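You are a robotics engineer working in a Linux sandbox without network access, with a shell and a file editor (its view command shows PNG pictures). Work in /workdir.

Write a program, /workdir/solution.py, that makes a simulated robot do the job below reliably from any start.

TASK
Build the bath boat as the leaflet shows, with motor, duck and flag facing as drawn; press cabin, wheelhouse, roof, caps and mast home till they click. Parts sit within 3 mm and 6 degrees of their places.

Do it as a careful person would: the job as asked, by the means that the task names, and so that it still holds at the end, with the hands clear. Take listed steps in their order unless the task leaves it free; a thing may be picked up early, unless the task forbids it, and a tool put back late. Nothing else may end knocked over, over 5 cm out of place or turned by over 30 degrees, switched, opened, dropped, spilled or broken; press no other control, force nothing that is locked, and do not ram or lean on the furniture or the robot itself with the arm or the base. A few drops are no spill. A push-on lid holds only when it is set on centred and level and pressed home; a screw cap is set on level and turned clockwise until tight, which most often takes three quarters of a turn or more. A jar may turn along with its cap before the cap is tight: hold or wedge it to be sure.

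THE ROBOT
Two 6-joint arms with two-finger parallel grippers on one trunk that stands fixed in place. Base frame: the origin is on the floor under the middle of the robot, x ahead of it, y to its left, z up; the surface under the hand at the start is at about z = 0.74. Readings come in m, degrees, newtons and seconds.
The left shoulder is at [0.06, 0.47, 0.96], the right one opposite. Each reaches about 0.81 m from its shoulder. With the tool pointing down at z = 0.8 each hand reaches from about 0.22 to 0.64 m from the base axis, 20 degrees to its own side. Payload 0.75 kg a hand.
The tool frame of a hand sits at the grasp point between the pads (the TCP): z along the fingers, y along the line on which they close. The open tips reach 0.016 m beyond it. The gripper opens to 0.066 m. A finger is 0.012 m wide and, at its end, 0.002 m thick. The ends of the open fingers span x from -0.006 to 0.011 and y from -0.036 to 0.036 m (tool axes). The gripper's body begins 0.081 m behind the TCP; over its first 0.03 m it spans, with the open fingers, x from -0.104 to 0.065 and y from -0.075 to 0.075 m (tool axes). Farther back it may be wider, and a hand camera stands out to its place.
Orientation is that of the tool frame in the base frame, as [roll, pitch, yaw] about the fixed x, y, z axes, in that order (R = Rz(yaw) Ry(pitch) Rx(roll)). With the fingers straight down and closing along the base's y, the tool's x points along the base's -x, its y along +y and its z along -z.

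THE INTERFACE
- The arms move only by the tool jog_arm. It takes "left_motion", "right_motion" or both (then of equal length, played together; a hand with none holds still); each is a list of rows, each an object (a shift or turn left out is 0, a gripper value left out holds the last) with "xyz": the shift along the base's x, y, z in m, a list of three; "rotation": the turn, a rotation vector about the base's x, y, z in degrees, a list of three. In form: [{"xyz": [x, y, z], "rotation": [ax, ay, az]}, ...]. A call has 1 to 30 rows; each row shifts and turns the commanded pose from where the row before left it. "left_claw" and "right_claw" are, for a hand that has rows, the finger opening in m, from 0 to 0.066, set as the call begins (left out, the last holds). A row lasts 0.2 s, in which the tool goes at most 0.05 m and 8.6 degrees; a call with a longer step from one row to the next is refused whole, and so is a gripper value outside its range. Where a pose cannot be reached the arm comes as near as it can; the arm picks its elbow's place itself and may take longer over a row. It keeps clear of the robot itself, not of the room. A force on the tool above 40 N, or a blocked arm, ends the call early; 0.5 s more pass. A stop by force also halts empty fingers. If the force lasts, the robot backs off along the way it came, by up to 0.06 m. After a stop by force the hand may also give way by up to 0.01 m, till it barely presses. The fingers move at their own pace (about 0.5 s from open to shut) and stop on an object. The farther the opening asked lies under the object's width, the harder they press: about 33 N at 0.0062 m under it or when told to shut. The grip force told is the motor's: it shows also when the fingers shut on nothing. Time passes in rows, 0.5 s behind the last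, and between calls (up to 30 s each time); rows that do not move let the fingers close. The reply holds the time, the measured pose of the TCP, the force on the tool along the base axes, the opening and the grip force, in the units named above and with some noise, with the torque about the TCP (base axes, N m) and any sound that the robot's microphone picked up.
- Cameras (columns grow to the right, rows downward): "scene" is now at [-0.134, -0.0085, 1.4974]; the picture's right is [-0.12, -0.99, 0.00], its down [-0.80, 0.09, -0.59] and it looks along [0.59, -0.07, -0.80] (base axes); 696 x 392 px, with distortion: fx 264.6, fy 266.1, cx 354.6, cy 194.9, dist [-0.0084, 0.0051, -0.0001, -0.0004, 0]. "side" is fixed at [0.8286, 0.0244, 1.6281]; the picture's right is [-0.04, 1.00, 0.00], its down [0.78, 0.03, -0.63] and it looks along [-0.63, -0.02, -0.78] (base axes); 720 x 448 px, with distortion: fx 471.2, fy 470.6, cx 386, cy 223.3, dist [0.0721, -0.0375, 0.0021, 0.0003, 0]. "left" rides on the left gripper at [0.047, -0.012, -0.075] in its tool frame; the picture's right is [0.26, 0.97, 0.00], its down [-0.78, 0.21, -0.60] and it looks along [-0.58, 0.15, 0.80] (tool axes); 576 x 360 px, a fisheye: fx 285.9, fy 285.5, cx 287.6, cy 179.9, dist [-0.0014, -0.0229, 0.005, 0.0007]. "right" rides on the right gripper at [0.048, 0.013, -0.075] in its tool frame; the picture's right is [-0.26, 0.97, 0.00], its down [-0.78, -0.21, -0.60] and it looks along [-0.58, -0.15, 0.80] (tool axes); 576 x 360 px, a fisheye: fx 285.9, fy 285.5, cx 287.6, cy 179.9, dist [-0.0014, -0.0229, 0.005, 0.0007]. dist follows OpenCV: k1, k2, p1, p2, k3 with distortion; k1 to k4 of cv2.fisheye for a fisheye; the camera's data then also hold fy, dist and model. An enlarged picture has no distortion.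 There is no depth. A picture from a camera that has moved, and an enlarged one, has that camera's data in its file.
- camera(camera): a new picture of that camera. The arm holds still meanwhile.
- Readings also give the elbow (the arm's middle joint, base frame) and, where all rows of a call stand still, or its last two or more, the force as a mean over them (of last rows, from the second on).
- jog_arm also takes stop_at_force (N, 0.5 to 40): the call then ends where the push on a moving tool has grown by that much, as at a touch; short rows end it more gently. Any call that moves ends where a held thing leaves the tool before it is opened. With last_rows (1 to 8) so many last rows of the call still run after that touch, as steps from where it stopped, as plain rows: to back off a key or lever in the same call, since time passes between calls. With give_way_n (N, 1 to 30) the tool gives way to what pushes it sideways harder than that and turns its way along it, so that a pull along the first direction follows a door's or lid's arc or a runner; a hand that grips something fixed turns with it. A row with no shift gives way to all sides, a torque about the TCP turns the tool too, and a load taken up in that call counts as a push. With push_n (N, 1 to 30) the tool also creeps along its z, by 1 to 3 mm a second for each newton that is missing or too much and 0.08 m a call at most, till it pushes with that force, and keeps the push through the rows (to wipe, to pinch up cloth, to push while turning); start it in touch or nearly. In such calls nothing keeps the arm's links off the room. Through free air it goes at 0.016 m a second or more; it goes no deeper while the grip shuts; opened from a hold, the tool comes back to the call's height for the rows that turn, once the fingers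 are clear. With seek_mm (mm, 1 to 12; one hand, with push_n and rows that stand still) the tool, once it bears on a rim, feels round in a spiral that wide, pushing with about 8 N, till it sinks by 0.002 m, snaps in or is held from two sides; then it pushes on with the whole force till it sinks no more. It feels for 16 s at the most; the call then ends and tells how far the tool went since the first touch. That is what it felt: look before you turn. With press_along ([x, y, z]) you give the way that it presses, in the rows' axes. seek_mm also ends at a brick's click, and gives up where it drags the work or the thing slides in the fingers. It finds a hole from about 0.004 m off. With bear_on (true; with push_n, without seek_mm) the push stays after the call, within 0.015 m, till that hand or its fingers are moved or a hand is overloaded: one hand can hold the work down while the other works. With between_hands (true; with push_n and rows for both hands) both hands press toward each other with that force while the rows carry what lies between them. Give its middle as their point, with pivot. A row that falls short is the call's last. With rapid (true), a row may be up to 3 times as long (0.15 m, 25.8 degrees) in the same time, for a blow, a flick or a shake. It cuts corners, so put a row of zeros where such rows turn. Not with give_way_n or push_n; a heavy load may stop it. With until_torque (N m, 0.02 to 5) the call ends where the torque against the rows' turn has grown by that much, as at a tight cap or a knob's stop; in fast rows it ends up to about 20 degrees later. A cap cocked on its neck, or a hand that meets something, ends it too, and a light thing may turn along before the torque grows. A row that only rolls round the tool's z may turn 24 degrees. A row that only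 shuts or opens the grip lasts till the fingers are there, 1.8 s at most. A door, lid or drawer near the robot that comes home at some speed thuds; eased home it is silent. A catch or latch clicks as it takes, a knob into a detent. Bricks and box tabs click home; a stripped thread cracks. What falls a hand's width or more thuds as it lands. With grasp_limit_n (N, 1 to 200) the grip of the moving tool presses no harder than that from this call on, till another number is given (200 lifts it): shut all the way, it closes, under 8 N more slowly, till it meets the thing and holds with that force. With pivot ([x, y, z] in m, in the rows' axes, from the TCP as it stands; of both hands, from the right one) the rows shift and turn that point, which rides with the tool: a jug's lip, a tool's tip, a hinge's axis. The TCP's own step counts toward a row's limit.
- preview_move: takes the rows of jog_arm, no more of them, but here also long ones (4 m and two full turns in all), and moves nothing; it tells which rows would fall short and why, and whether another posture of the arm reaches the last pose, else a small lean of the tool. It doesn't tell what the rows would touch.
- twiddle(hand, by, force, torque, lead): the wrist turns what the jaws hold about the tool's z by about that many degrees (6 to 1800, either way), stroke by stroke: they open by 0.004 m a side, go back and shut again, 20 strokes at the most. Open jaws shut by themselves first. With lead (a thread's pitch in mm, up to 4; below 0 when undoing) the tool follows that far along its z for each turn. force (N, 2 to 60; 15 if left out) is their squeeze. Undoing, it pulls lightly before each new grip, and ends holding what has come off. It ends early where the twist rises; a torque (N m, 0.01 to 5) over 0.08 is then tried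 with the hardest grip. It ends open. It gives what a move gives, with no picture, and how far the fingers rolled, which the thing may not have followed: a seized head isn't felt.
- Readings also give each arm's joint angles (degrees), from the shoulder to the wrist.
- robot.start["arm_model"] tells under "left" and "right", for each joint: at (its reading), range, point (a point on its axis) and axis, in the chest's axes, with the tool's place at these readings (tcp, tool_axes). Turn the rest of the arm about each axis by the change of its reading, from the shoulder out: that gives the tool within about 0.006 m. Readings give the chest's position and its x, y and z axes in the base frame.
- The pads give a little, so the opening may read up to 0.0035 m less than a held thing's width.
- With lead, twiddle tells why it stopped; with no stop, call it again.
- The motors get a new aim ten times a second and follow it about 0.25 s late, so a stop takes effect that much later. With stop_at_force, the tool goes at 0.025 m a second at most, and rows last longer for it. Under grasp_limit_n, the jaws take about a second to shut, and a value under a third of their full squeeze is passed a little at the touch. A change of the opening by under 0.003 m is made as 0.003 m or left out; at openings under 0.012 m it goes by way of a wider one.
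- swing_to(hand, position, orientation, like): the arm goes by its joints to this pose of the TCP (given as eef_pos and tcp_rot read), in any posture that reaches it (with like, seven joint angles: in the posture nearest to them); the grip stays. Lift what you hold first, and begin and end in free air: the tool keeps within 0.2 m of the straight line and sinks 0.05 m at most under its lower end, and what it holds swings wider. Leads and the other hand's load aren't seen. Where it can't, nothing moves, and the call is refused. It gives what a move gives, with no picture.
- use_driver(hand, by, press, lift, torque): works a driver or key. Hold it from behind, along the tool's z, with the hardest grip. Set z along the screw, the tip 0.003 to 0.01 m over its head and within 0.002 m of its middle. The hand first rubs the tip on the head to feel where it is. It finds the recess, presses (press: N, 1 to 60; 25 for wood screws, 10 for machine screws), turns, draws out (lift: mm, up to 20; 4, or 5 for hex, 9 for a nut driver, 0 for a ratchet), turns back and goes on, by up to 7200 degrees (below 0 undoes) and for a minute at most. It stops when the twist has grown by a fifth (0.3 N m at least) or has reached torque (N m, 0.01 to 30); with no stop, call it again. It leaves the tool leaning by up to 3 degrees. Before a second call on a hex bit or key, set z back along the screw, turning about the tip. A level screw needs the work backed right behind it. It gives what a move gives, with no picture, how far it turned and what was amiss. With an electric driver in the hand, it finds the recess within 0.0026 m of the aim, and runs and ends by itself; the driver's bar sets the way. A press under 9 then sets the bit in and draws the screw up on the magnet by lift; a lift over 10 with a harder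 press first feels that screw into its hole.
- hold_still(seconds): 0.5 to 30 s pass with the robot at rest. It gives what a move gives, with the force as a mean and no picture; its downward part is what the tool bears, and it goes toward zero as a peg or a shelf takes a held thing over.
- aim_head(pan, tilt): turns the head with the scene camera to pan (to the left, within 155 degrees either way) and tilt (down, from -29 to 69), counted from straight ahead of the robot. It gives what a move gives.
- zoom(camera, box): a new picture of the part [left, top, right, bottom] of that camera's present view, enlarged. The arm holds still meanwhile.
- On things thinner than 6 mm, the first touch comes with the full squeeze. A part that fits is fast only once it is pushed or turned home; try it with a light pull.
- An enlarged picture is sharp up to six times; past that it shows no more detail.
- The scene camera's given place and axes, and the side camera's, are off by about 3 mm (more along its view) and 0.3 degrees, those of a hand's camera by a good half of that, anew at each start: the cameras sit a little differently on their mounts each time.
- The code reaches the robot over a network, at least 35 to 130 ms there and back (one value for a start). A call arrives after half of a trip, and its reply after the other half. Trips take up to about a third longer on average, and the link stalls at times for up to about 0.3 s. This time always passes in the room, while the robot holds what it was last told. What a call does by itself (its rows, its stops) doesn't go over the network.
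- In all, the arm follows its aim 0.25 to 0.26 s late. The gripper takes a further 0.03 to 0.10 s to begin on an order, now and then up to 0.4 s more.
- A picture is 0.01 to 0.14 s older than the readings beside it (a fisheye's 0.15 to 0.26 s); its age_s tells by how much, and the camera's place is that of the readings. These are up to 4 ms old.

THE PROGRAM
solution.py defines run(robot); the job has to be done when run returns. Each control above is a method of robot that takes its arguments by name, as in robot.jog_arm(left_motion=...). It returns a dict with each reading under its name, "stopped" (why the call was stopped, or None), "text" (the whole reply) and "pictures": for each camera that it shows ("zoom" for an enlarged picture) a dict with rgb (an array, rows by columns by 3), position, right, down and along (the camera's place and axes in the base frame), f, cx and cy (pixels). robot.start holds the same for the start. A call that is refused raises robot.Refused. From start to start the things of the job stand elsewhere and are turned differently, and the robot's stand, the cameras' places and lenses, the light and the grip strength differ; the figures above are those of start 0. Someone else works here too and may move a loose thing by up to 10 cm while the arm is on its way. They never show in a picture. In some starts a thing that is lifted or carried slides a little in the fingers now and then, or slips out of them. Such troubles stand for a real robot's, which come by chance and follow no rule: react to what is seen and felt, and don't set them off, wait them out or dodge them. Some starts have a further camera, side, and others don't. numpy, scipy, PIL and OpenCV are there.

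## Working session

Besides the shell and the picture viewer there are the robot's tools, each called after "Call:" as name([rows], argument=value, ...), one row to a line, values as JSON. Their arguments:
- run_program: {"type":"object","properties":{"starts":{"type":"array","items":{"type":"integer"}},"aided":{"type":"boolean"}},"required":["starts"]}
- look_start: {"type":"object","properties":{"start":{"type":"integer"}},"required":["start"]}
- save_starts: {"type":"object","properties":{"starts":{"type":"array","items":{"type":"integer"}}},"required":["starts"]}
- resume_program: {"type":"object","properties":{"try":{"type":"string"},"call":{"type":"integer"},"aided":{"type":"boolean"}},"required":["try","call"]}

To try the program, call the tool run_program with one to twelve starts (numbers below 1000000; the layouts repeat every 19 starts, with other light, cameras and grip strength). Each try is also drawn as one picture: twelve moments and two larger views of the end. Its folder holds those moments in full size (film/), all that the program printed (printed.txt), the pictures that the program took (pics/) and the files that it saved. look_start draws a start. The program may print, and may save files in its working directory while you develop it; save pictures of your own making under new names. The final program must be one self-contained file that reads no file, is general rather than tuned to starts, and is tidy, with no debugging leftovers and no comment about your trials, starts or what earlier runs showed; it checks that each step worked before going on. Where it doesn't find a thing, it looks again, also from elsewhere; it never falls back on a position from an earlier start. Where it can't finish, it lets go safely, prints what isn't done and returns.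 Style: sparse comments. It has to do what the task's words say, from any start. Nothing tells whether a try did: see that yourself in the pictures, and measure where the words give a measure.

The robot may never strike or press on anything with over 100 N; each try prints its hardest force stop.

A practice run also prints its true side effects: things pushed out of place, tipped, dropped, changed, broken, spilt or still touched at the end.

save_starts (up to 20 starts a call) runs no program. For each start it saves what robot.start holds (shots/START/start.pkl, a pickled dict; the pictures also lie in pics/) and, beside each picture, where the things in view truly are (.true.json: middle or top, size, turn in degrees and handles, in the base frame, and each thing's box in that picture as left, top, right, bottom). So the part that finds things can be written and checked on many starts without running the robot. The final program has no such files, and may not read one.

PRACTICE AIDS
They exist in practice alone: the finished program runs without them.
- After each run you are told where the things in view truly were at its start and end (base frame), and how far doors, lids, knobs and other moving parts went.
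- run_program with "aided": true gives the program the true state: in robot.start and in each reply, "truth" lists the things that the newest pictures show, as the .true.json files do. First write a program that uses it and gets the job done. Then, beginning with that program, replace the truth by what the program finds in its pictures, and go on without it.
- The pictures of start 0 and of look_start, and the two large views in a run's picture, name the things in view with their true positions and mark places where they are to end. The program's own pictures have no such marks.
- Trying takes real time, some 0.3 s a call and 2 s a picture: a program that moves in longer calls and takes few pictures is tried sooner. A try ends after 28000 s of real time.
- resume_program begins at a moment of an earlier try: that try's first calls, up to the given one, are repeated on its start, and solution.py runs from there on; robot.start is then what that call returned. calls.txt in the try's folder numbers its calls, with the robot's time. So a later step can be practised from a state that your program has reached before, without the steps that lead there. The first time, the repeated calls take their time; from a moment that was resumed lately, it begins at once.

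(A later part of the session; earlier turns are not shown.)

```bash
cd /workdir && cat src/p_job.py
```

```text
# ---------------------------------------------------------------- building

SLANT = 0.2
PECKS = [np.zeros(3)] * 2 + [r * MM * rz(a * DEG)[:, 0] for r, turn in ((0.9, 0), (1.7, 45)) for a in np.add((0, 180, 90, 270), turn)]


class Placing:
    """A held part on its way to a pose on the table or, riding with the mate, to a seat."""

    def __init__(self, part, move, seat=None, mate=None):
        self.part, self.move, self.arm, self.seat, self.mate = part, move, move.arm, seat, mate
        self.entry, self.clear = (seat.entry, seat.clear) if seat else (0.0, 0.0)
        self.local = inv(mate.T) @ move.goal if mate else move.goal
        shape, up = part.shape, self.local[2, :3]
        self.lead = shape.middle + up * ((shape.convex - shape.middle) @ up).min() * (part.kind is not WHEEL)
        self.aside = np.zeros(3)

    @property
    def goal(self):
        return self.mate.T @ self.local if self.mate else self.local

    @property
    def offset(self):
        return apply(self.part.T, self.lead) - apply(self.goal, self.lead)

    @property
    def height(self):
        return self.offset[2]

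    @property
    def tilt(self):
        return angle(self.part.T[2, :3], self.goal[2, :3])

    @property
    def point(self):
        return apply(self.part.local, self.lead)

    def aim(self, height):
        """The way down slants inward while there is room, so that shoulder and elbow never have to turn back."""
        slant = SLANT * np.clip(height - self.clear - 0.002, 0, 0.03) * self.arm.outward(self.goal)
        return shifted(self.goal, self.aside + slant + height * EZ) @ inv(self.part.local), self.point


class Builder(Bench):
    def __init__(self, robot):
        super().__init__(robot)
        self.move, self.hold, self.shunned, self.side_of_view = None, None, [], 0.0

    def the(self, kind):
        return next(t for t in self.things if t.kind is kind)

    def misfit(self, part, seat):
        """Shift and turn from the nearest right place to a part, in the mate's axes."""
        goal = min((seat.local @ fit for fit in part.kind.fits), key=lambda T: norm(gap(T, inv(self.the(seat.mate).T) @ part.T)[3:]))
        here = inv(self.the(seat.mate).T) @ part.T
        turn = gap(goal, here)[3:]
        if len(part.kind.fits) >= 24:
            turn = rotvec(align(goal[:3, 2], here[:3, 2]))
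        return np.r_[middle(part.shape, here) - middle(part.shape, goal), turn]

    def stops(self, part, seat, relief, all_ways):
        kind, now = part.kind, levelled(part.kind, -part.T[2, :3])
        downs = [] if kind is MAST else [kind.rests[0]]
        if abs(now[2]) < 0.5:
            downs.append(now)
        if all_ways:
            downs += [levelled(kind, down) for down in kind.rests[1:]]
        spots = free_spots(self.arms, relief, self.inside, min(kind.shape.radius, 0.05), 2 if all_ways else 4)
        stops = [resting(kind.shape, down, a * DEG, spot) for spot in spots for a in range(0, 360, 30) for down in downs]
        if kind is MAST:
            stops += [self.the(seat.mate).T @ seat.local @ pose(R=rz(a * DEG)) for a in range(15, 360, 15)]
        return stops

    def next_move(self, part, seat):
        relief = self.relief(part)
        goals = [self.the(seat.mate).T @ seat.local @ fit for fit in part.kind.fits]
        best = None
        for effort in range(1 if self.sits(part, seat) else 3 if self.hold else 4):
            relief.care = 0.5 if effort == 3 else 1.0
            stops = self.stops(part, seat, relief, effort > 1) if effort else ()
            best = plan(self.arms, part.kind, part.T, goals, relief, stops, seat.entry, True, 0.0, self.hold, self.shunned)
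            if best and (effort or best.cost < EXTRA_MOVE + 0.5):
                break
        return best

    def way_in(self, part, move, relief):
        """The direction from which the open fingers can reach a grasp."""
        T = part.T @ move.grasp
        ways = [unit(EZ - T[:3, 1] * T[2, 1]), -T[:3, 2]]
        play = (move.opening - move.width) / 2

        def bumps(way):
            poses = np.array([shifted(T, way * d) for d in (0.006, 0.014, 0.024, 0.036)])
            room = room_cost(relief, move.arm.side, poses, np.full(4, move.width), np.full(4, play))
            return np.isinf(room).sum() + sum(not Grasps.clear(part.kind, inv(part.T) @ P, move.width, play) for P in poses)

        return min(ways, key=bumps)

    def over(self, arm, T, relief, width, least):
        """The pose raised until the hand, opened so wide, is clear of all things."""
        clearance = relief.clearance(placed(T[None], arm.points(width)), 8)[0][0]
        return shifted(T, EZ * max(least, 0.012 - clearance))

    def check(self, arm, thing):
        """Looks at a thing; one that was never recognised from close by is searched for once more."""
        seen = thing in self.look(arm, thing)
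        if not (seen or thing.sure or thing.parent or thing.wrong):
            self.lose(thing)
        if not thing.known:
            raise Trouble(f"the {thing.name} is not where it was")

    def revisit(self, thing):
        """Looks at a thing afresh from close by, each time from another side."""
        self.side_of_view += 2.4
        views = [(*self.vantage(arm, thing.middle, 0.18, self.side_of_view), arm) for arm in self.arms]
        T, cost, arm = min(views, key=lambda view: view[1])
        if np.isinf(cost):
            return self.lose(thing)
        self.fly(arm, T)
        thing.loosen(doubts(2, 2, 4, 4))
        thing.sure = thing.rested = False
        self.check(arm, thing)

    def pick(self, part, move):
        """Takes hold of a part, unless it turns out to lie otherwise than planned for."""
        arm, planned = move.arm, part.T
        way = self.way_in(part, move, self.relief(part))

        def grasp(back):
            return shifted(part.T @ move.grasp, way * back + 0.5 * SLANT * back * arm.outward(part.T))

        def as_planned():
            self.check(arm, part)
            return norm(middle(part.shape, planned) - part.middle) < 0.005 and norm(gap(planned, part.T)[3:]) < 8 * DEG

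        self.fly(arm, self.over(arm, grasp(0.035), self.relief(), WIDE, 0.005), 0.015)
        if arm.width < WIDE - 0.002:
            arm.grip(WIDE)
        if not part.parent and part is not self.hull:
            part.loosen(doubts(1, 2, 3, 3))
            part.rested = False
        if not as_planned():
            return False
        planned = part.T
        arm.steer(grasp(0.032), move.pinch)
        arm.grip(move.opening)
        arm.steer(grasp(0.022), move.pinch)
        if not as_planned():
            return False
        arm.reach(grasp(0.014), move.pinch, (0.6, 2, 1.2), 3)
        arm.steer(grasp(0.005), move.pinch, 0.005)
        arm.steer(grasp(0.0), move.pinch, 0.003, slack=(0.5, 0.35, 1.2))
        if not arm.landed:
            arm.reach(grasp(0.0), move.pinch, (0.8, 0.6, 1.5), 2)
        if arm.miss(grasp(0.0), move.pinch, arm.tool.q)[0][2] > -0.0035:
            arm.grip(0)
        if not -0.0045 < arm.width - move.width < 0.002:
            self.shunned.append(move)
            arm.grip(move.opening)
            arm.steer(shifted(arm.tool.T, way * 0.035))
            part.loosen(doubts(3, 1, 5, 10))
            self.uneasy = True
            raise Trouble(f"the fingers missed the {part.name}")
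        self.grasped(part, move)
        return True

    def grasped(self, part, move):
        """Takes in that the closed fingers have centred the part and squared it up."""
        arm = move.arm
        part.hand_over(arm.tool)
        part.loosen(np.diag(np.square([0.6 * MM, 2 * MM, 0.6 * MM, 4 * DEG, 2 * DEG, 4 * DEG])))
        centre, axis = apply(move.grasp, move.pinch), move.grasp[:3, 1]
        if part.kind.rolls and abs(axis[2]) < 0.5:
            axis = unit(part.local[1, :3] * [1, 1, 0])
            centre = centre * [0, 0, 1]
        H = np.zeros((3, len(self.belief.P)))
        H[:, part.slot] = np.vstack([lever(apply(part.local, centre) - apply(part.local, part.pivot))[1], np.eye(6)[[3, 5]]])
        turn = rotvec(align(part.local[:3, :3] @ axis, EY))
        self.belief.observe(H, np.r_[-apply(part.local, centre)[1], turn[[0, 2]]], [0.3 * MM, DEG, DEG])
        arm.held, self.hold = part, move
        part.rested = part.built = part.doubted = False

    def lift(self, arm, height):
        start = arm.tool.T
        for up in np.linspace(0.006, height, math.ceil(height / 0.025) + 1):
            arm.steer(shifted(start, up * EZ), pace=0.004 if up < 0.01 else 0.008, slack=(0.5, 1.5, 1.5))

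    def inspect(self, arm, part, mate=None):
        """Looks at a part and at all that bears its mate."""
        bearers = [t for t in self.things if mate and (t is mate or (t.kind in (HULL, DECK) and mate.rides_on(t)))]
        self.look(arm, part, *bearers)
        if mate and not self.hull.known:
            raise Trouble("the boat has moved")

    def watch(self, placing):
        part, move = placing.part, placing.move
        part.loosen(doubts(0.4, 0.4, 1, 1))
        self.inspect(move.arm, part, placing.mate)
        slid = gap(move.grasp, inv(part.local))
        if norm(apply(part.local @ move.grasp, move.pinch) - move.pinch) > 0.005 or norm(slid[3:]) > 10 * DEG:
            raise Trouble(f"the {part.name} has slid in the fingers")
        if part.doubted and placing.seat and len(self.shunned) < 3:
            self.shunned.append(move)
            raise Trouble(f"the {part.name} hangs askew in the fingers")

    def approach(self, placing):
        arm, entry = placing.arm, placing.entry
        self.fly(arm, placing.aim(entry + 0.03)[0], 0.015)
        for stages in ((), (0.021, 0.014), (0.009, 0.005)) if placing.seat else ((), (0.02, 0.012)):
            for above in stages:
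                arm.steer(*placing.aim(entry + above))
            self.watch(placing)
            if norm(placing.goal[:3, 3] - placing.move.goal[:3, 3]) > 0.012:
                raise Trouble("the boat has shifted")

    def set_down(self, part, move):
        placing = Placing(part, move)
        self.approach(placing)
        self.lower(placing, 0.0008)
        self.release(placing)

    def insert(self, part, move, seat):
        """Brings the held part into its seat and, unless it is to be taken out again, pushes it home."""
        arm, placing = move.arm, Placing(part, move, seat, self.the(seat.mate))
        arm.clicked, clicks = False, seat.clicks and move.final
        if norm(placing.offset) > 0.005:
            self.approach(placing)
            self.engage(placing)
            self.lower(placing, 0.0008 if move.final else 0.003)
            self.dragged(placing)
        if move.final and (clicks or placing.height > 0.0018) and not arm.clicked:
            part.loosen(doubts(0.5, 0.5, 2, 1))
            self.watch(placing)
            if part.kind is MAST:
                self.face(placing)
            if norm(placing.offset[:2]) < 0.0025 and placing.tilt < 4 * DEG:
                self.push_home(placing, clicks)
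            elif clicks or placing.height > 0.005:
                self.withdraw(placing, "is not square in its seat")
        if placing.height > (0.003 if clicks else 0.008 if part.kind is WHEEL else 0.006) and not arm.clicked:
            self.withdraw(placing, "does not go in")
        self.release(placing)
        part.snapped = arm.clicked

    def face(self, placing):
        """Turns a part in its round seat until it points the right way."""
        for _ in range(3):
            turn = heading(inv(placing.part.T) @ placing.goal)
            if abs(turn) < 2 * DEG:
                return
            placing.arm.steer(placing.part.T @ pose(R=rz(turn)) @ inv(placing.part.local), placing.point, touching=True)
            self.jostled(placing.mate, 1.5)
            self.watch(placing)

    def withdraw(self, placing, why):
        self.shunned.append(placing.move)
        self.lift(placing.arm, max(0.01, placing.entry + 0.015 - placing.height))
        self.hull.loosen(doubts(2, 0, 0, 1))
        raise Trouble(f"the {placing.part.name} {why}")

    def engage(self, placing):
        """Dips the part into its seat; where it lands on the rim, it looks and tries again, later a little aside."""
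        arm, entry, caught = placing.arm, placing.entry, placing.seat.caught

        def engaged():
            return placing.height < caught or arm.clicked

        for attempt, placing.aside in enumerate(PECKS):
            arm.steer(*placing.aim(entry + 0.0025))
            arm.reach(*placing.aim(entry + 0.0015), tries=3)
            arm.steer(*placing.aim(caught - 0.0017), 0.0025, True)
            for deeper in (0.003, 0.0055):
                if not engaged() and arm.force[2] < 9:
                    self.sink(placing, caught - deeper)
            for radius in (0.0015, 0.003) if self.may_shake(placing, attempt) else ():
                if not engaged():
                    arm.shake(placing.point, radius)
                if not engaged():
                    self.sink(placing, caught - 0.003)
            if engaged():
                return
            arm.steer(*placing.aim(entry + 0.012), 0.004)
            arm.steer(*placing.aim(entry + 0.006))
            self.jostled(placing.mate, 0.7)
            placing.part.loosen(doubts(0.3, 0.3, 2, 0.5))
            self.watch(placing)
        self.withdraw(placing, "does not find its seat")

    def may_shake(self, placing, attempt):
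        """Shaking helps a part in, but it may turn the duck on its peg."""
        return not self.the(DUCK).built or placing.mate is self.hull or attempt >= 6

    def sink(self, placing, height):
        placing.arm.steer(*placing.aim(height), 0.004, True, (0.7, 0.4, 0.8))

    def lower(self, placing, enough):
        """Goes down step by step, the harder the more it sticks, until the part is low enough or sinks no more."""
        arm, stalls, deeper = placing.arm, 0, 0.0
        while placing.height > enough and not (placing.seat and arm.clicked):
            before = placing.height
            height = before - 0.012 if before > 0.016 else 0.003 if before > 0.006 else enough - 0.0008
            self.sink(placing, height - deeper)
            deeper = np.clip(deeper + 0.7 * (placing.height - height), 0, 0.007) if placing.seat else 0.0
            if before - placing.height < 0.001:
                stalls += 1
                if placing.height < 0.003 or stalls == (3 if placing.seat else 2):
                    return
                if placing.seat and not self.the(DUCK).built:
                    arm.shake(placing.point, 0.002)

    def jostled(self, mate, mm):
        self.hull.loosen(doubts(mm, 0, 0, 0.6 * mm))
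        for deck in self.things:
            if deck.kind is DECK and deck.built:
                deck.loosen(doubts(0.5, 0, 0, 1.5 if mate.kind in (DECK, WHEELHOUSE) else 0.7))

    def dragged(self, placing):
        """The boat is light, so it follows a part that is in its seat."""
        offset = placing.offset * [1, 1, 0]
        self.hull.local = shifted(self.hull.local, offset)
        self.jostled(placing.mate, 1 + 0.6 * norm(offset) / MM)
        placing.aside = np.zeros(3)

    def push_home(self, placing, clicks):
        """Pushes harder step by step until the part has clicked or, if it has no click, is down."""
        arm = placing.arm
        for force in (10, 16, 21, 26, 30, 32, 34, 34) if clicks else (8, 12, 16, 20, 24):
            if arm.clicked or (placing.height < 0.001 and not clicks):
                break
            arm.press(force)
        arm.press(3)
        self.dragged(placing)

    def release(self, placing):
        arm, part, move = placing.arm, placing.part, placing.move
        arm.grip(move.opening)
        arm.held = self.hold = None
        if placing.seat:
            spin = heading(inv(placing.goal) @ part.T) * part.kind.rolls
            rise = max(0.5, 0.7 * placing.height / MM)
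            part.reset(placing.goal @ pose(R=rz(spin)), doubts(0.6, rise, 1 + rise, 2.5), placing.mate)
        else:
            part.hand_over(None)
            part.loosen(doubts(1.5, 1 + abs(placing.height) / MM, 5, 3))
            self.rest(part)
        move.grasp = inv(part.T) @ arm.tool.T
        way = self.way_in(part, move, self.relief(part))
        start = arm.tool.T
        arm.steer(shifted(start, way * 0.008), move.pinch, 0.004, slack=(0.5, 1.5, 1.5))
        arm.steer(shifted(start, way * 0.03), move.pinch, slack=(0.5, 1.5, 1.5))
        clear = self.over(arm, arm.tool.T, self.relief(), WIDE, 0.0)
        if clear[2, 3] > arm.tool.T[2, 3] + 0.006:
            arm.steer(clear, pace=0.015, slack=(1, 1.5, 1.5))
        arm.grip(WIDE)
        self.inspect(arm, part, placing.mate)

    def let_go(self):
        """Sets the held part down on a free spot, much as it hangs in the hand."""
        move = copy.copy(self.hold)
        arm, part = move.arm, move.arm.held
        down = -part.T[2, :3]
        if angle(levelled(part.kind, down), down) < 20 * DEG:
            down = levelled(part.kind, down)
        relief = self.relief()
        spots = free_spots([arm], relief, self.inside, min(part.shape.radius, 0.05))
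        goals = np.array([part.T] + [resting(part.shape, down, a * DEG, spot) for spot in spots for a in range(0, 360, 30)])
        hands = goals @ inv(part.local)
        short = np.maximum(0.002 - relief.clearance(placed(hands, arm.points(move.opening)), 3)[0], 0)
        cost = posture_cost(arm.tool, hands) + 400 * short
        cost[0] = 100
        best = cost.argmin()
        move.goal, move.grasp = shifted(goals[best], max(0.0, short[best] - 0.002) * EZ), inv(part.local)
        self.set_down(part, move)

    def recover(self):
        """After trouble: a stopped hand goes up a little, and a part that has left the fingers counts as lost."""
        for arm in self.arms:
            with contextlib.suppress(Trouble):
                if arm.stopped and not arm.parked:
                    self.uneasy = True
                    self.shunned += [self.move] if self.move else []
                    arm.follow([arm.tool.q])
                    self.lift(arm, 0.02)
            if arm.held:
                with contextlib.suppress(Trouble):
                    arm.grip(0)
                if arm.width < max(self.hold.width - 0.006, 0.0012):
                    self.lose(arm.held)
                    arm.held.placed = False
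                    arm.held = self.hold = None

    def berth(self):
        """Brings the hull to where both arms can work on it."""
        for _ in range(6):
            try:
                self.locate(self.hull)
                relief = self.relief(self.hull)
                parts = [(t.kind, t.T if t.placed else self.hull.T) for t in self.things]
                poses, costs, stay = berths(self.arms, self.hull.T, parts, relief, self.inside)
                if stay[0] and not self.hold:
                    return
                self.move = move = plan(self.arms, HULL, self.hull.T, poses[~stay], relief, goal_costs=costs[~stay],
                                        hold=self.hold, shunned=self.shunned)
                if not move:
                    return self.let_go() if self.hold else None
                if self.hold or self.pick(self.hull, move):
                    self.lift(move.arm, 0.02)
                    return self.set_down(self.hull, move)
            except Trouble:
                self.recover()

    def sits(self, part, seat):
        off = self.misfit(part, seat)
        return part.parent is self.the(seat.mate) and norm(off[:2]) < 0.0025 and abs(off[2]) < 0.003 and norm(off[3:]) < 4.5 * DEG

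    def advance(self, part, seat):
        """One move of a part toward its seat. Tells whether it was the one that should bring it home."""
        self.locate(part, self.hull)
        move = None if self.hold and part.doubted else self.next_move(part, seat)
        if not move and self.hold:
            self.let_go()
            return False
        if not move:
            self.revisit(part)
            raise Trouble(f"no way to take the {part.name} to its place")
        self.move = move
        if not self.hold:
            seated, only_press = part.parent is not None, move.final and self.sits(part, seat)
            if not self.pick(part, move):
                return False
            if not only_press:
                self.lift(move.arm, seat.entry + 0.012 if seated else 0.02)
        if norm((self.the(seat.mate).T @ seat.local)[:3, 3] - move.goal[:3, 3]) < 0.04:
            self.insert(part, move, seat)
        else:
            self.set_down(part, move)
        return move.final

    def install(self, seat):
        self.move, self.shunned, presses, reason = None, [], 0, "it does not sit right"
        for _ in range(10):
            part = min((t for t in self.things if t.kind is seat.kind and not t.built),
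                       key=lambda t: (not t.parent, not t.known, norm(t.middle - self.hull.middle)))
            try:
                if self.advance(part, seat) and (part.snapped or self.sits(part, seat)):
                    presses += 1
                    if part.snapped or not seat.clicks or (presses > 1 and self.misfit(part, seat)[2] < 0.0008):
                        part.built = True
                        return
                    reason = "it does not click"
            except Trouble as trouble:
                reason = str(trouble)
                self.recover()
        raise Trouble(f"the {seat.kind.name} is not in place ({reason})")

    def build(self):
        self.survey()
        self.tour()
        self.caution = 0
        self.berth()
        for seat in STEPS:
            self.install(seat)

    def finish(self):
        """Leaves both hands empty and clear."""
        for _ in range(3):
            try:
                if self.hold:
                    self.let_go()
                for arm in self.arms:
                    self.park(arm)
                return
            except Trouble:
                self.recover()


def run(robot):
    builder = Builder(robot)
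    try:
        builder.build()
    except Trouble as trouble:
        left = [thing.name for thing in builder.things[1:] if not thing.built]
        print(f"The boat is not finished: {trouble}. Not fitted: {', '.join(left)}.")
    builder.finish()
```

```bash
cd /workdir && cat src/o_eyes.py
```

```text
# ---------------------------------------------------------------- keeping track of the things

SEARCH_ORDER = (HULL, DECK, WHEEL, CABIN, ROOF, MOTOR, CAP, CAP, RING, DUCK, MAST, WHEELHOUSE, FUNNEL, FUNNEL, BALLAST)


def model_doubt(sight, size):
    """How far a fit may be off for the shapes being a little wrong: most along the line of sight."""
    along, shape = np.outer(unit(sight), unit(sight)), 0.12 * MM / size
    shift = (0.1 * MM + 0.001 * norm(sight)) ** 2 * np.eye(3) + (norm(sight) * (0.002 + shape)) ** 2 * along
    return block_diag(shift, (0.1 * DEG + shape) ** 2 * np.eye(3))


def in_line(view, body, others):
    """Those of the others that may hide part of a body."""
    eye = view.T[:3, 3]
    sight, size = middle(*body) - eye, body[0].radius
    hiding = []
    for shape, T in others:
        other = middle(shape, T) - eye
        cones = sum(math.asin(min(1, r / norm(v))) for r, v in ((size, sight), (shape.radius, other)))
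        if shape in FINGERS.values() or (angle(sight, other) < cones and norm(other) - shape.radius < norm(sight) + size):
            hiding.append((shape, T))
    return hiding


def visible_share(view, bodies, hiding):
    uv, z = view.project(apply(bodies[0][1], surface(bodies[0][0], 6)))
    inside = float((view.holds(uv) & (z > 0.02)).mean())
    if inside < 0.03:
        return 0.0
    alone, amid = (len(Drawing(view, bodies + others, len(bodies), 40).inside(9999)[0]) for others in ([], hiding))
    return inside * amid / max(alone, 1)


def convincing(fit):
    return fit.length >= 30 and fit.edges > 0.3 and (fit.score > 0.36 or fit.edges > 0.35)


def refuted(fit):
    return fit.length >= 30 and fit.edges < (0.24 if fit.paint < -0.8 else 0.15)


class Bench:
    """The two arms and the things on the table, as far as the cameras have shown them."""

    def __init__(self, robot):
        self.robot, self.belief = robot, Belief()
        self.arms = [Arm(robot, self.belief, name) for name in ("left", "right")]
        self.things = [Thing(self.belief, kind) for kind in SEARCH_ORDER]
        self.hull, self.furniture, self.boards = self.things[0], [(STAND, np.eye(4))], []
        self.caution, self.given_up, self.uneasy = 20, [], False

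    @property
    def fixtures(self):
        return self.furniture + [board.body for board in self.boards]

    def bodies(self, *without):
        held = [arm.held for arm in self.arms]
        return self.fixtures + [t.body for t in self.things if t.placed and t not in without and t not in held]

    def relief(self, *without):
        return Relief(self.bodies(*without))

    def group(self, thing):
        """A thing and all that is built firmly onto it; the deck has play on its posts."""
        firm = [t for t in self.things if t.parent is thing and t.built and t.kind is not DECK]
        return [thing] + [member for t in firm for member in self.group(t)]

    def inside(self, P):
        return self.between_boards.find_simplex(P[..., :2]) >= 0

    def park(self, arm):
        if not arm.parked:
            goal = pose([0.25, 0.46 * arm.side, 1.08], DOWN)
            arm.fly(goal, self.relief() if self.boards else Relief([(STAND, np.eye(4)), (UNSEEN, np.eye(4))]), self.caution)
            arm.parked = True

    def fly(self, arm, goal, descent=0.0):
        self.park(self.arms[arm is self.arms[0]])
        arm.fly(goal, self.relief(), self.caution, descent)

    def overview(self, pan=0):
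        """A sharp picture of the table from the head, with the arms out of the way."""
        for arm in self.arms:
            self.park(arm)
        self.robot.aim_head(pan=pan, tilt=52)
        whole = View(self.robot.camera(camera="scene")["pictures"]["scene"])
        uv = whole.project(np.array(list(itertools.product((0.18, 0.72), (-0.62, 0.62), (0.74, 0.8)))))[0]
        tile = whole.size // 6
        low, high = np.maximum(uv.min(0), 0), np.minimum(uv.max(0), whole.size) - tile
        xs, ys = (np.linspace(a, b, math.ceil((b - a) / (n - 3)) + 1).astype(int) for a, b, n in zip(low, high, tile))
        boxes = [[int(v) for v in (x, y, x + tile[0], y + tile[1])] for y in ys for x in xs]
        return View(stitched([self.robot.zoom(camera="scene", box=box)["pictures"]["zoom"] for box in boxes]))

    def survey(self):
        for pan in (0, 12, -12):
            view = self.overview(pan)
            self.search(view, self.hull, region(0.17, 0.56, -0.62, 0.62))
            fits = [find(view, kind, self.bodies(), region(0.17, 0.5, *sorted((0.1 * side, 0.55 * side))), 3)
                    for kind, side in zip(BOARDS, (1, -1))]
            if all(fit and fit.edges > 0.2 for fit in fits):
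                break
        else:
            raise Trouble("the parts boards are not in sight")
        for kind, fit in zip(BOARDS, fits):
            self.boards.append(Thing(self.belief, kind))
            self.boards[-1].reset(pose([*fit.T[:2, 3], TABLE], rz(heading(fit.T))), doubts(4, 0.1, 0.02, 1))
        self.centre = np.mean([board.T[:3, 3] for board in self.boards], 0)
        self.between_boards = Delaunay(np.vstack([apply(board.T, board.shape.convex)[:, :2] for board in self.boards]))
        for kind, offset in ((LEAFLET, (0.3, 0, 0)), (TRAY, (0.29, 0.4, 0)), (TRAY, (0.29, -0.4, 0))):
            T = fit_near(view, kind, self.centre + offset, self.bodies()).T
            self.furniture.append((kind.shape, pose([*T[:2, 3], TABLE], rz(heading(T)))))
        for thing in self.things:
            if not thing.known:
                self.search(view, thing, self.near_boards(0.0))

    def near_boards(self, more):
        x, y, _ = self.centre
        return region(max(0.17, x - 0.14 - more), x + 0.21 + more, y - 0.53 - more, y + 0.53 + more)

    def search(self, view, thing, allowed, least=0.4):
        others = [t.body for t in self.things if t.known and t is not thing and not t.rides_on(thing)]
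        others += [finger.body for arm in self.arms for finger in arm.fingers]
        kind, load = thing.kind, [t for t in self.things if t.rides_on(thing)]
        if load:
            kind = Kind(kind.name, merged([(t.shape, inv(thing.T) @ t.T) for t in [thing, *load]]), kind.paint, kind.grips)
        fit = find(view, kind, self.fixtures + others, allowed, wrong=thing.wrong)
        if fit and fit.score > least and fit.edges > 0.25:
            self.put_at(thing, fit.T)
        elif fit and fit.score > (thing.hunch[0] if thing.hunch else 0.25):
            thing.hunch = fit.score, fit.T

    def put_at(self, thing, T):
        if thing is self.hull:
            thing.reset(pose([*T[:2, 3], TABLE], rz(heading(T))), doubts(5, 3, 0.5, 3))
        else:
            thing.reset(T, doubts(5, 4, 6, 6))
        thing.known = thing.placed = True
        thing.rested = thing.sure = False
        thing.hunch, thing.facing = None, 0.0
        self.rest(thing)

    def lose(self, thing):
        if not thing.sure:
            thing.wrong.append(thing.middle)
        thing.hand_over(None)
        thing.known = False

    def rest(self, thing):
        """Takes in that a loose thing touches the ground and does not sink into it."""
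        if thing.parent:
            return
        margin = 0.001
        if self.boards:
            H = min(self.boards, key=lambda board: norm(board.middle - thing.middle)).relative_to(thing)[:2]
            margin += math.sqrt(np.diag(H @ self.belief.P @ H.T).max())
        if not thing.rested:
            self.settle(thing, margin)
        points = apply(thing.T, thing.shape.convex)
        sunk = (ground(points, self.fixtures, -2 * margin) - points[:, 2]).max()
        if sunk > 0.0012:
            thing.loosen(doubts(0.3, 0.5, 1, 0) * (sunk / MM) ** 2)
            self.belief.observe(thing.relative_to(None)[2:3], np.array([sunk]), [0.3 * MM])

    def settle(self, thing, margin):
        """A thing lies flat where it can; else its lowest point is on the ground. Boards' edges are known within margin."""
        T, H, P = thing.T, thing.relative_to(None), self.belief.P
        points = apply(T, thing.shape.convex)
        heights = np.array([ground(points, self.fixtures, grown) for grown in (-margin, margin)])
        flat = levelled(thing.kind, -T[2, :3])
        upright = abs(flat[2]) > 0.5
        axes = np.array([unit(np.cross(T[:3, 2], EZ))] if thing.kind.rolls and not upright else [EX, EY])
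        turn = axes @ rotvec(align(T[:3, :3] @ flat, -EZ))
        wobble = math.sqrt(np.diag(axes @ H[3:] @ P @ H[3:].T @ axes.T).max())
        even = np.ptp(heights) == 0 or thing is self.hull
        lies_flat = norm(turn) < 15 * DEG if even else norm(turn) < 2.5 * DEG and wobble < 1.2 * DEG
        if lies_flat and (upright or thing.kind not in (DUCK, MAST)):
            height = TABLE if thing is self.hull else heights.max()
            rise = height + ((thing.shape.convex - thing.shape.middle) @ flat).max() - thing.middle[2]
            rows, residual = np.vstack([H[2], axes @ H[3:]]), np.r_[rise, turn]
            spread = np.array([0.25 * MM] + [0.1 * DEG + 0.1 * MM / thing.shape.radius] * len(axes))
        elif even or (wobble < 2 * DEG and norm(turn) > 4 * DEG):
            k = points[:, 2].argmin()
            if np.ptp(heights[:, k]) > 0 and points[k, 2] > TABLE + 0.004:
                return
            rows = (lever(points[k] - thing.middle) @ H)[2:3]
            residual, spread = heights[:1, k] - points[k, 2], np.array([0.5 * MM + wobble * thing.shape.radius / 2])
        else:
            return
        if np.all(residual ** 2 < 12 * (np.diag(rows @ P @ rows.T) + 4 * spread ** 2)):
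            self.belief.observe(rows, residual, spread)
            thing.rested = len(rows) > 1 or wobble < DEG

    def track(self, view, camera, group, hiding, beat=0.0):
        """Fits a rigid group to a hand's picture and, if that convinces, takes it into the belief."""
        rough = None
        while True:
            view.T, bodies = camera.T, [t.body for t in group]
            others = in_line(view, bodies[0], [t.body for t in hiding])
            centre = middle(*bodies[0])
            H = lever(centre) @ (group[0].jacobian() - camera.jacobian())
            doubt = H @ self.belief.P @ H.T + model_doubt(centre - view.T[:3, 3], bodies[0][0].radius)
            outline = Drawing(view, bodies + others, len(bodies), 60).outline(60)
            if len(outline.P) < 12:
                return rough
            J = sensitivity(view, *outline.locate(view), centre)
            reach, guess = 6 if rough else 2.5 * math.sqrt(np.percentile(((J @ doubt) * J).sum(1), 80)), None
            if reach > 16:
                small = view.reduced(min(reach / 16, 8))
                guess = best_shift(small, bodies, others, 18)[1][0][1]
                reach = min(reach, 4 * view.f / small.f + 6)
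            fit = Fit(view, bodies, doubt, others, max(reach, 6), guess)
            fit.taken = convincing(fit) and fit.edges > beat and fit.change @ fit.prior @ fit.change < 60
            if not fit.taken:
                return rough or fit
            final = rough or (guess is None and norm(fit.change[:3]) < 2 * MM and norm(fit.change[3:]) < 2 * DEG)
            self.belief.absorb(H, doubt, fit, final)
            if final:
                return fit
            rough = fit

    def hiding(self, arm, group):
        elsewhere = [other.held for other in self.arms if other is not arm]
        return arm.fingers + [t for t in self.things if t.known and t not in group + elsewhere]

    def look(self, arm, *focus):
        """Takes a picture with a hand's camera and follows up the things in it. Returns those that were recognised."""
        self.view = view = arm.photo()
        eye, seen = view.T[:3, 3], []
        if not arm.held and arm.width > 0.06 and self.caution:
            self.track(view, arm.camera, arm.fingers, [])
        near = [t for t in self.things if t.known and norm(t.middle - eye) < 0.3 + t.shape.radius
                and (t in focus or not t.parent or (t.kind is DECK and t.built))]
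        for thing in sorted(near, key=lambda t: (t.parent is not None, t in focus and t is not self.hull,
                                                 -t.shape.radius / norm(t.middle - eye))):
            if thing.known and self.follow_up(view, arm, thing, thing in focus):
                seen.append(thing)
                self.rest(thing)
        for board in self.boards if seen and self.caution else ():
            if norm(board.middle - eye) < 0.35:
                self.track(view, arm.camera, [board], self.hiding(arm, []))
        for thing in seen:
            self.rest(thing)
        return seen

    def follow_up(self, view, arm, thing, wanted):
        """Brings a thing's pose up to date; one that is plainly not there counts as lost."""
        view.T, group = arm.camera.T, self.group(thing)
        hiding = self.hiding(arm, group)
        share = visible_share(view, [t.body for t in group], in_line(view, thing.body, [t.body for t in hiding]))
        fit = share > (0.04 if wanted or thing is self.hull else 0.5) and self.track(view, arm.camera, group, hiding)
        if not fit:
            return False
        plain = share > (0.25 if wanted or thing is self.hull else 0.75)
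        if not fit.taken and (wanted or (plain and (refuted(fit) or convincing(fit)))):
            fit = self.find_again(view, arm, thing, fit) or fit
        thing.doubted = plain and not fit.taken and refuted(fit)
        if thing.doubted and not thing.built and thing is not arm.held:
            self.lose(thing)
        if fit.taken and share > 0.7 and not thing.built:
            if wanted or not thing.sure:
                self.check_twins(view, arm, thing, fit.others)
            if thing.kind is DUCK:
                self.check_facing(view, arm, thing, fit.others)
        return fit.taken

    def find_again(self, view, arm, thing, first):
        """Looks more widely round the place where a thing was expected."""
        group, held = self.group(thing), thing is arm.held
        hiding, beat = self.hiding(arm, group), 0.0 if convincing(first) else first.edges + 0.08
        if thing is self.hull:
            strays = [] if held else [doubts(6, 0.3, 0.3, 3), doubts(20, 0.3, 0.3, 10)]
        elif held:
            strays = [np.diag(np.square([4 * MM, MM, 4 * MM, 4 * DEG, 14 * DEG, 4 * DEG]))]
        else:
            strays = [doubts(1.5, 0.5, 0.5, 3) if thing.built else doubts(4, 3, 5, 8)]
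        for doubt in strays:
            before = self.belief.P.copy()
            thing.loosen(doubt)
            fit = self.track(view, arm.camera, group, hiding, beat)
            if fit and fit.taken:
                thing.rested = False
                return fit
            self.belief.P = before
        if thing is self.hull or thing.built:
            return None
        view.T, others = arm.camera.T, [t.body for t in hiding]
        if held:
            fit = fit_in_hand(view, thing.body, arm.tool.T, first.others)
            if convincing(fit) and fit.edges > first.edges + 0.12:
                return self.turn_to(view, arm, thing, fit.T)
        else:
            fit = fit_near(view, thing.kind, thing.middle, self.fixtures + others)
            if fit.edges > max(0.4, beat) and fit.score > 0.5 and apart(thing.shape, fit.T, others):
                self.put_at(thing, fit.T)
                return self.track(view, arm.camera, group, hiding)
        return None

    def turn_to(self, view, arm, thing, T):
        thing.local, thing.rested = thing.local @ inv(thing.T) @ T, False
        thing.loosen(doubts(1.5, 1.5, 4, 8))
        return self.track(view, arm.camera, [thing], self.hiding(arm, [thing]))

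    def check_twins(self, view, arm, thing, others):
        """Tries the poses that look nearly the same, and lying flat where a thing seems to lean."""
        view.T, doubt, kind = arm.camera.T, doubts(1.5, 1.5, 4, 12), thing.kind
        fit = Fit(view, [thing.body], doubt, others, 6)
        rivals, down = [fit.T @ turn for turn in kind.twins], -thing.T[2, :3]
        if not thing.parent and angle(levelled(kind, down), down) > 3 * DEG:
            flat = thing.T @ about(thing.shape.middle / MM, align(levelled(kind, down), down))
            rivals.append(grounded(view, thing.shape, flat, self.fixtures))
        best = best_of(view, fit, rivals, doubt, 0.06 if thing.sure else 0.02)
        if best is not fit:
            self.turn_to(view, arm, thing, best.T)
        thing.sure = thing.sure or norm(thing.middle - view.T[:3, 3]) < 0.2

    def check_facing(self, view, arm, duck, others):
        """The beak is small and often hidden, so what the pictures say of it is added up."""
        view.T = arm.camera.T
        duck.facing = 0.9 * duck.facing + beak_evidence(view, duck.T, others)
        best = duck.facing.argmax()
        if duck.facing[best] > duck.facing[[-1, 0, 1]].max() + 0.02:
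            duck.facing = np.roll(duck.facing, -best)
            self.turn_to(view, arm, duck, duck.T @ DUCK_TURNS[best])

    def vantage(self, arm, target, away, turn=None):
        """A pose from which a hand's camera sees a spot from so far away, and what it costs."""
        yaws = np.arange(0, 360, 15) * DEG
        sight = apply(arm.mount, away * unit([0, -0.12, 1]))
        T = np.array([pose(target - rz(yaw) @ DOWN @ sight, rz(yaw) @ DOWN) for yaw in yaws])
        cost = posture_cost(arm.tool, T) + (0 if turn is None else 1 - np.cos(yaws - turn))
        cost[self.relief().clearance(placed(T, arm.points(WIDE)), 15 + self.caution)[0] < (15 + self.caution) * MM] = np.inf
        return T[cost.argmin()], cost.min()

    def tour(self, more=0.0):
        """Each hand looks over its side of the table, which also tells how it truly sits."""
        spots = ((0.0, 0.0, 1.0), (0.1, 0.2, 2.6), (0.1, 0.42, 0.8), (-0.04, 0.4, -1.2), (-0.04, 0.2, 0.0))
        for arm in self.arms:
            for x, y, turn in spots:
                target = self.centre + [x, y * arm.side, 0] if y or not self.hull.known else self.hull.middle
                T, cost = self.vantage(arm, target, 0.27, -turn * arm.side)
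                if np.isfinite(cost) and not arm.held:
                    self.fly(arm, T)
                    arm.grip(WIDE)
                    self.look(arm)
                    for thing in self.things:
                        if not thing.known:
                            self.view.T = arm.camera.T
                            self.search(self.view, thing, self.near_boards(more), 0.55)
                    if more and all(t.known for t in self.things):
                        return

    def review(self, view):
        """Loose parts that the head's picture does not show at their places count as lost."""
        standing = [t for t in self.things if t.known and not any(t is arm.held for arm in self.arms)]
        for thing in standing:
            if not thing.parent and thing is not self.hull:
                others = in_line(view, thing.body, [t.body for t in standing if t is not thing]) + self.furniture[:1]
                guess = best_shift(view.reduced(1.5), [thing.body], others, 12)[1][0][1]
                fit = Fit(view, [thing.body], doubts(8, 2, 3, 4), others, 6, guess)
                if fit.score < 0.36 and visible_share(view, [thing.body], others) > 0.6:
                    self.lose(thing)

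    def locate(self, *wanted):
        """Looks for lost things from the head and, if one of the wanted is still missing, with the hands."""
        lost = [t for t in self.things if not t.known]
        if self.uneasy or any(t in wanted or t not in self.given_up for t in lost):
            view, self.uneasy = self.overview(), False
            self.review(view)
            lost = [t for t in self.things if not t.known]
            for thing in lost:
                self.search(view, thing, self.near_boards(0.1))
        if not all(t.known for t in wanted):
            self.tour(0.1)
        for thing in lost:
            if not thing.known and thing.hunch:
                self.put_at(thing, thing.hunch[1])
        self.given_up = [t for t in lost if not t.known]
        for thing in wanted:
            if not thing.known:
                thing.wrong = []
                raise Trouble(f"the {thing.name} is not in sight")
```

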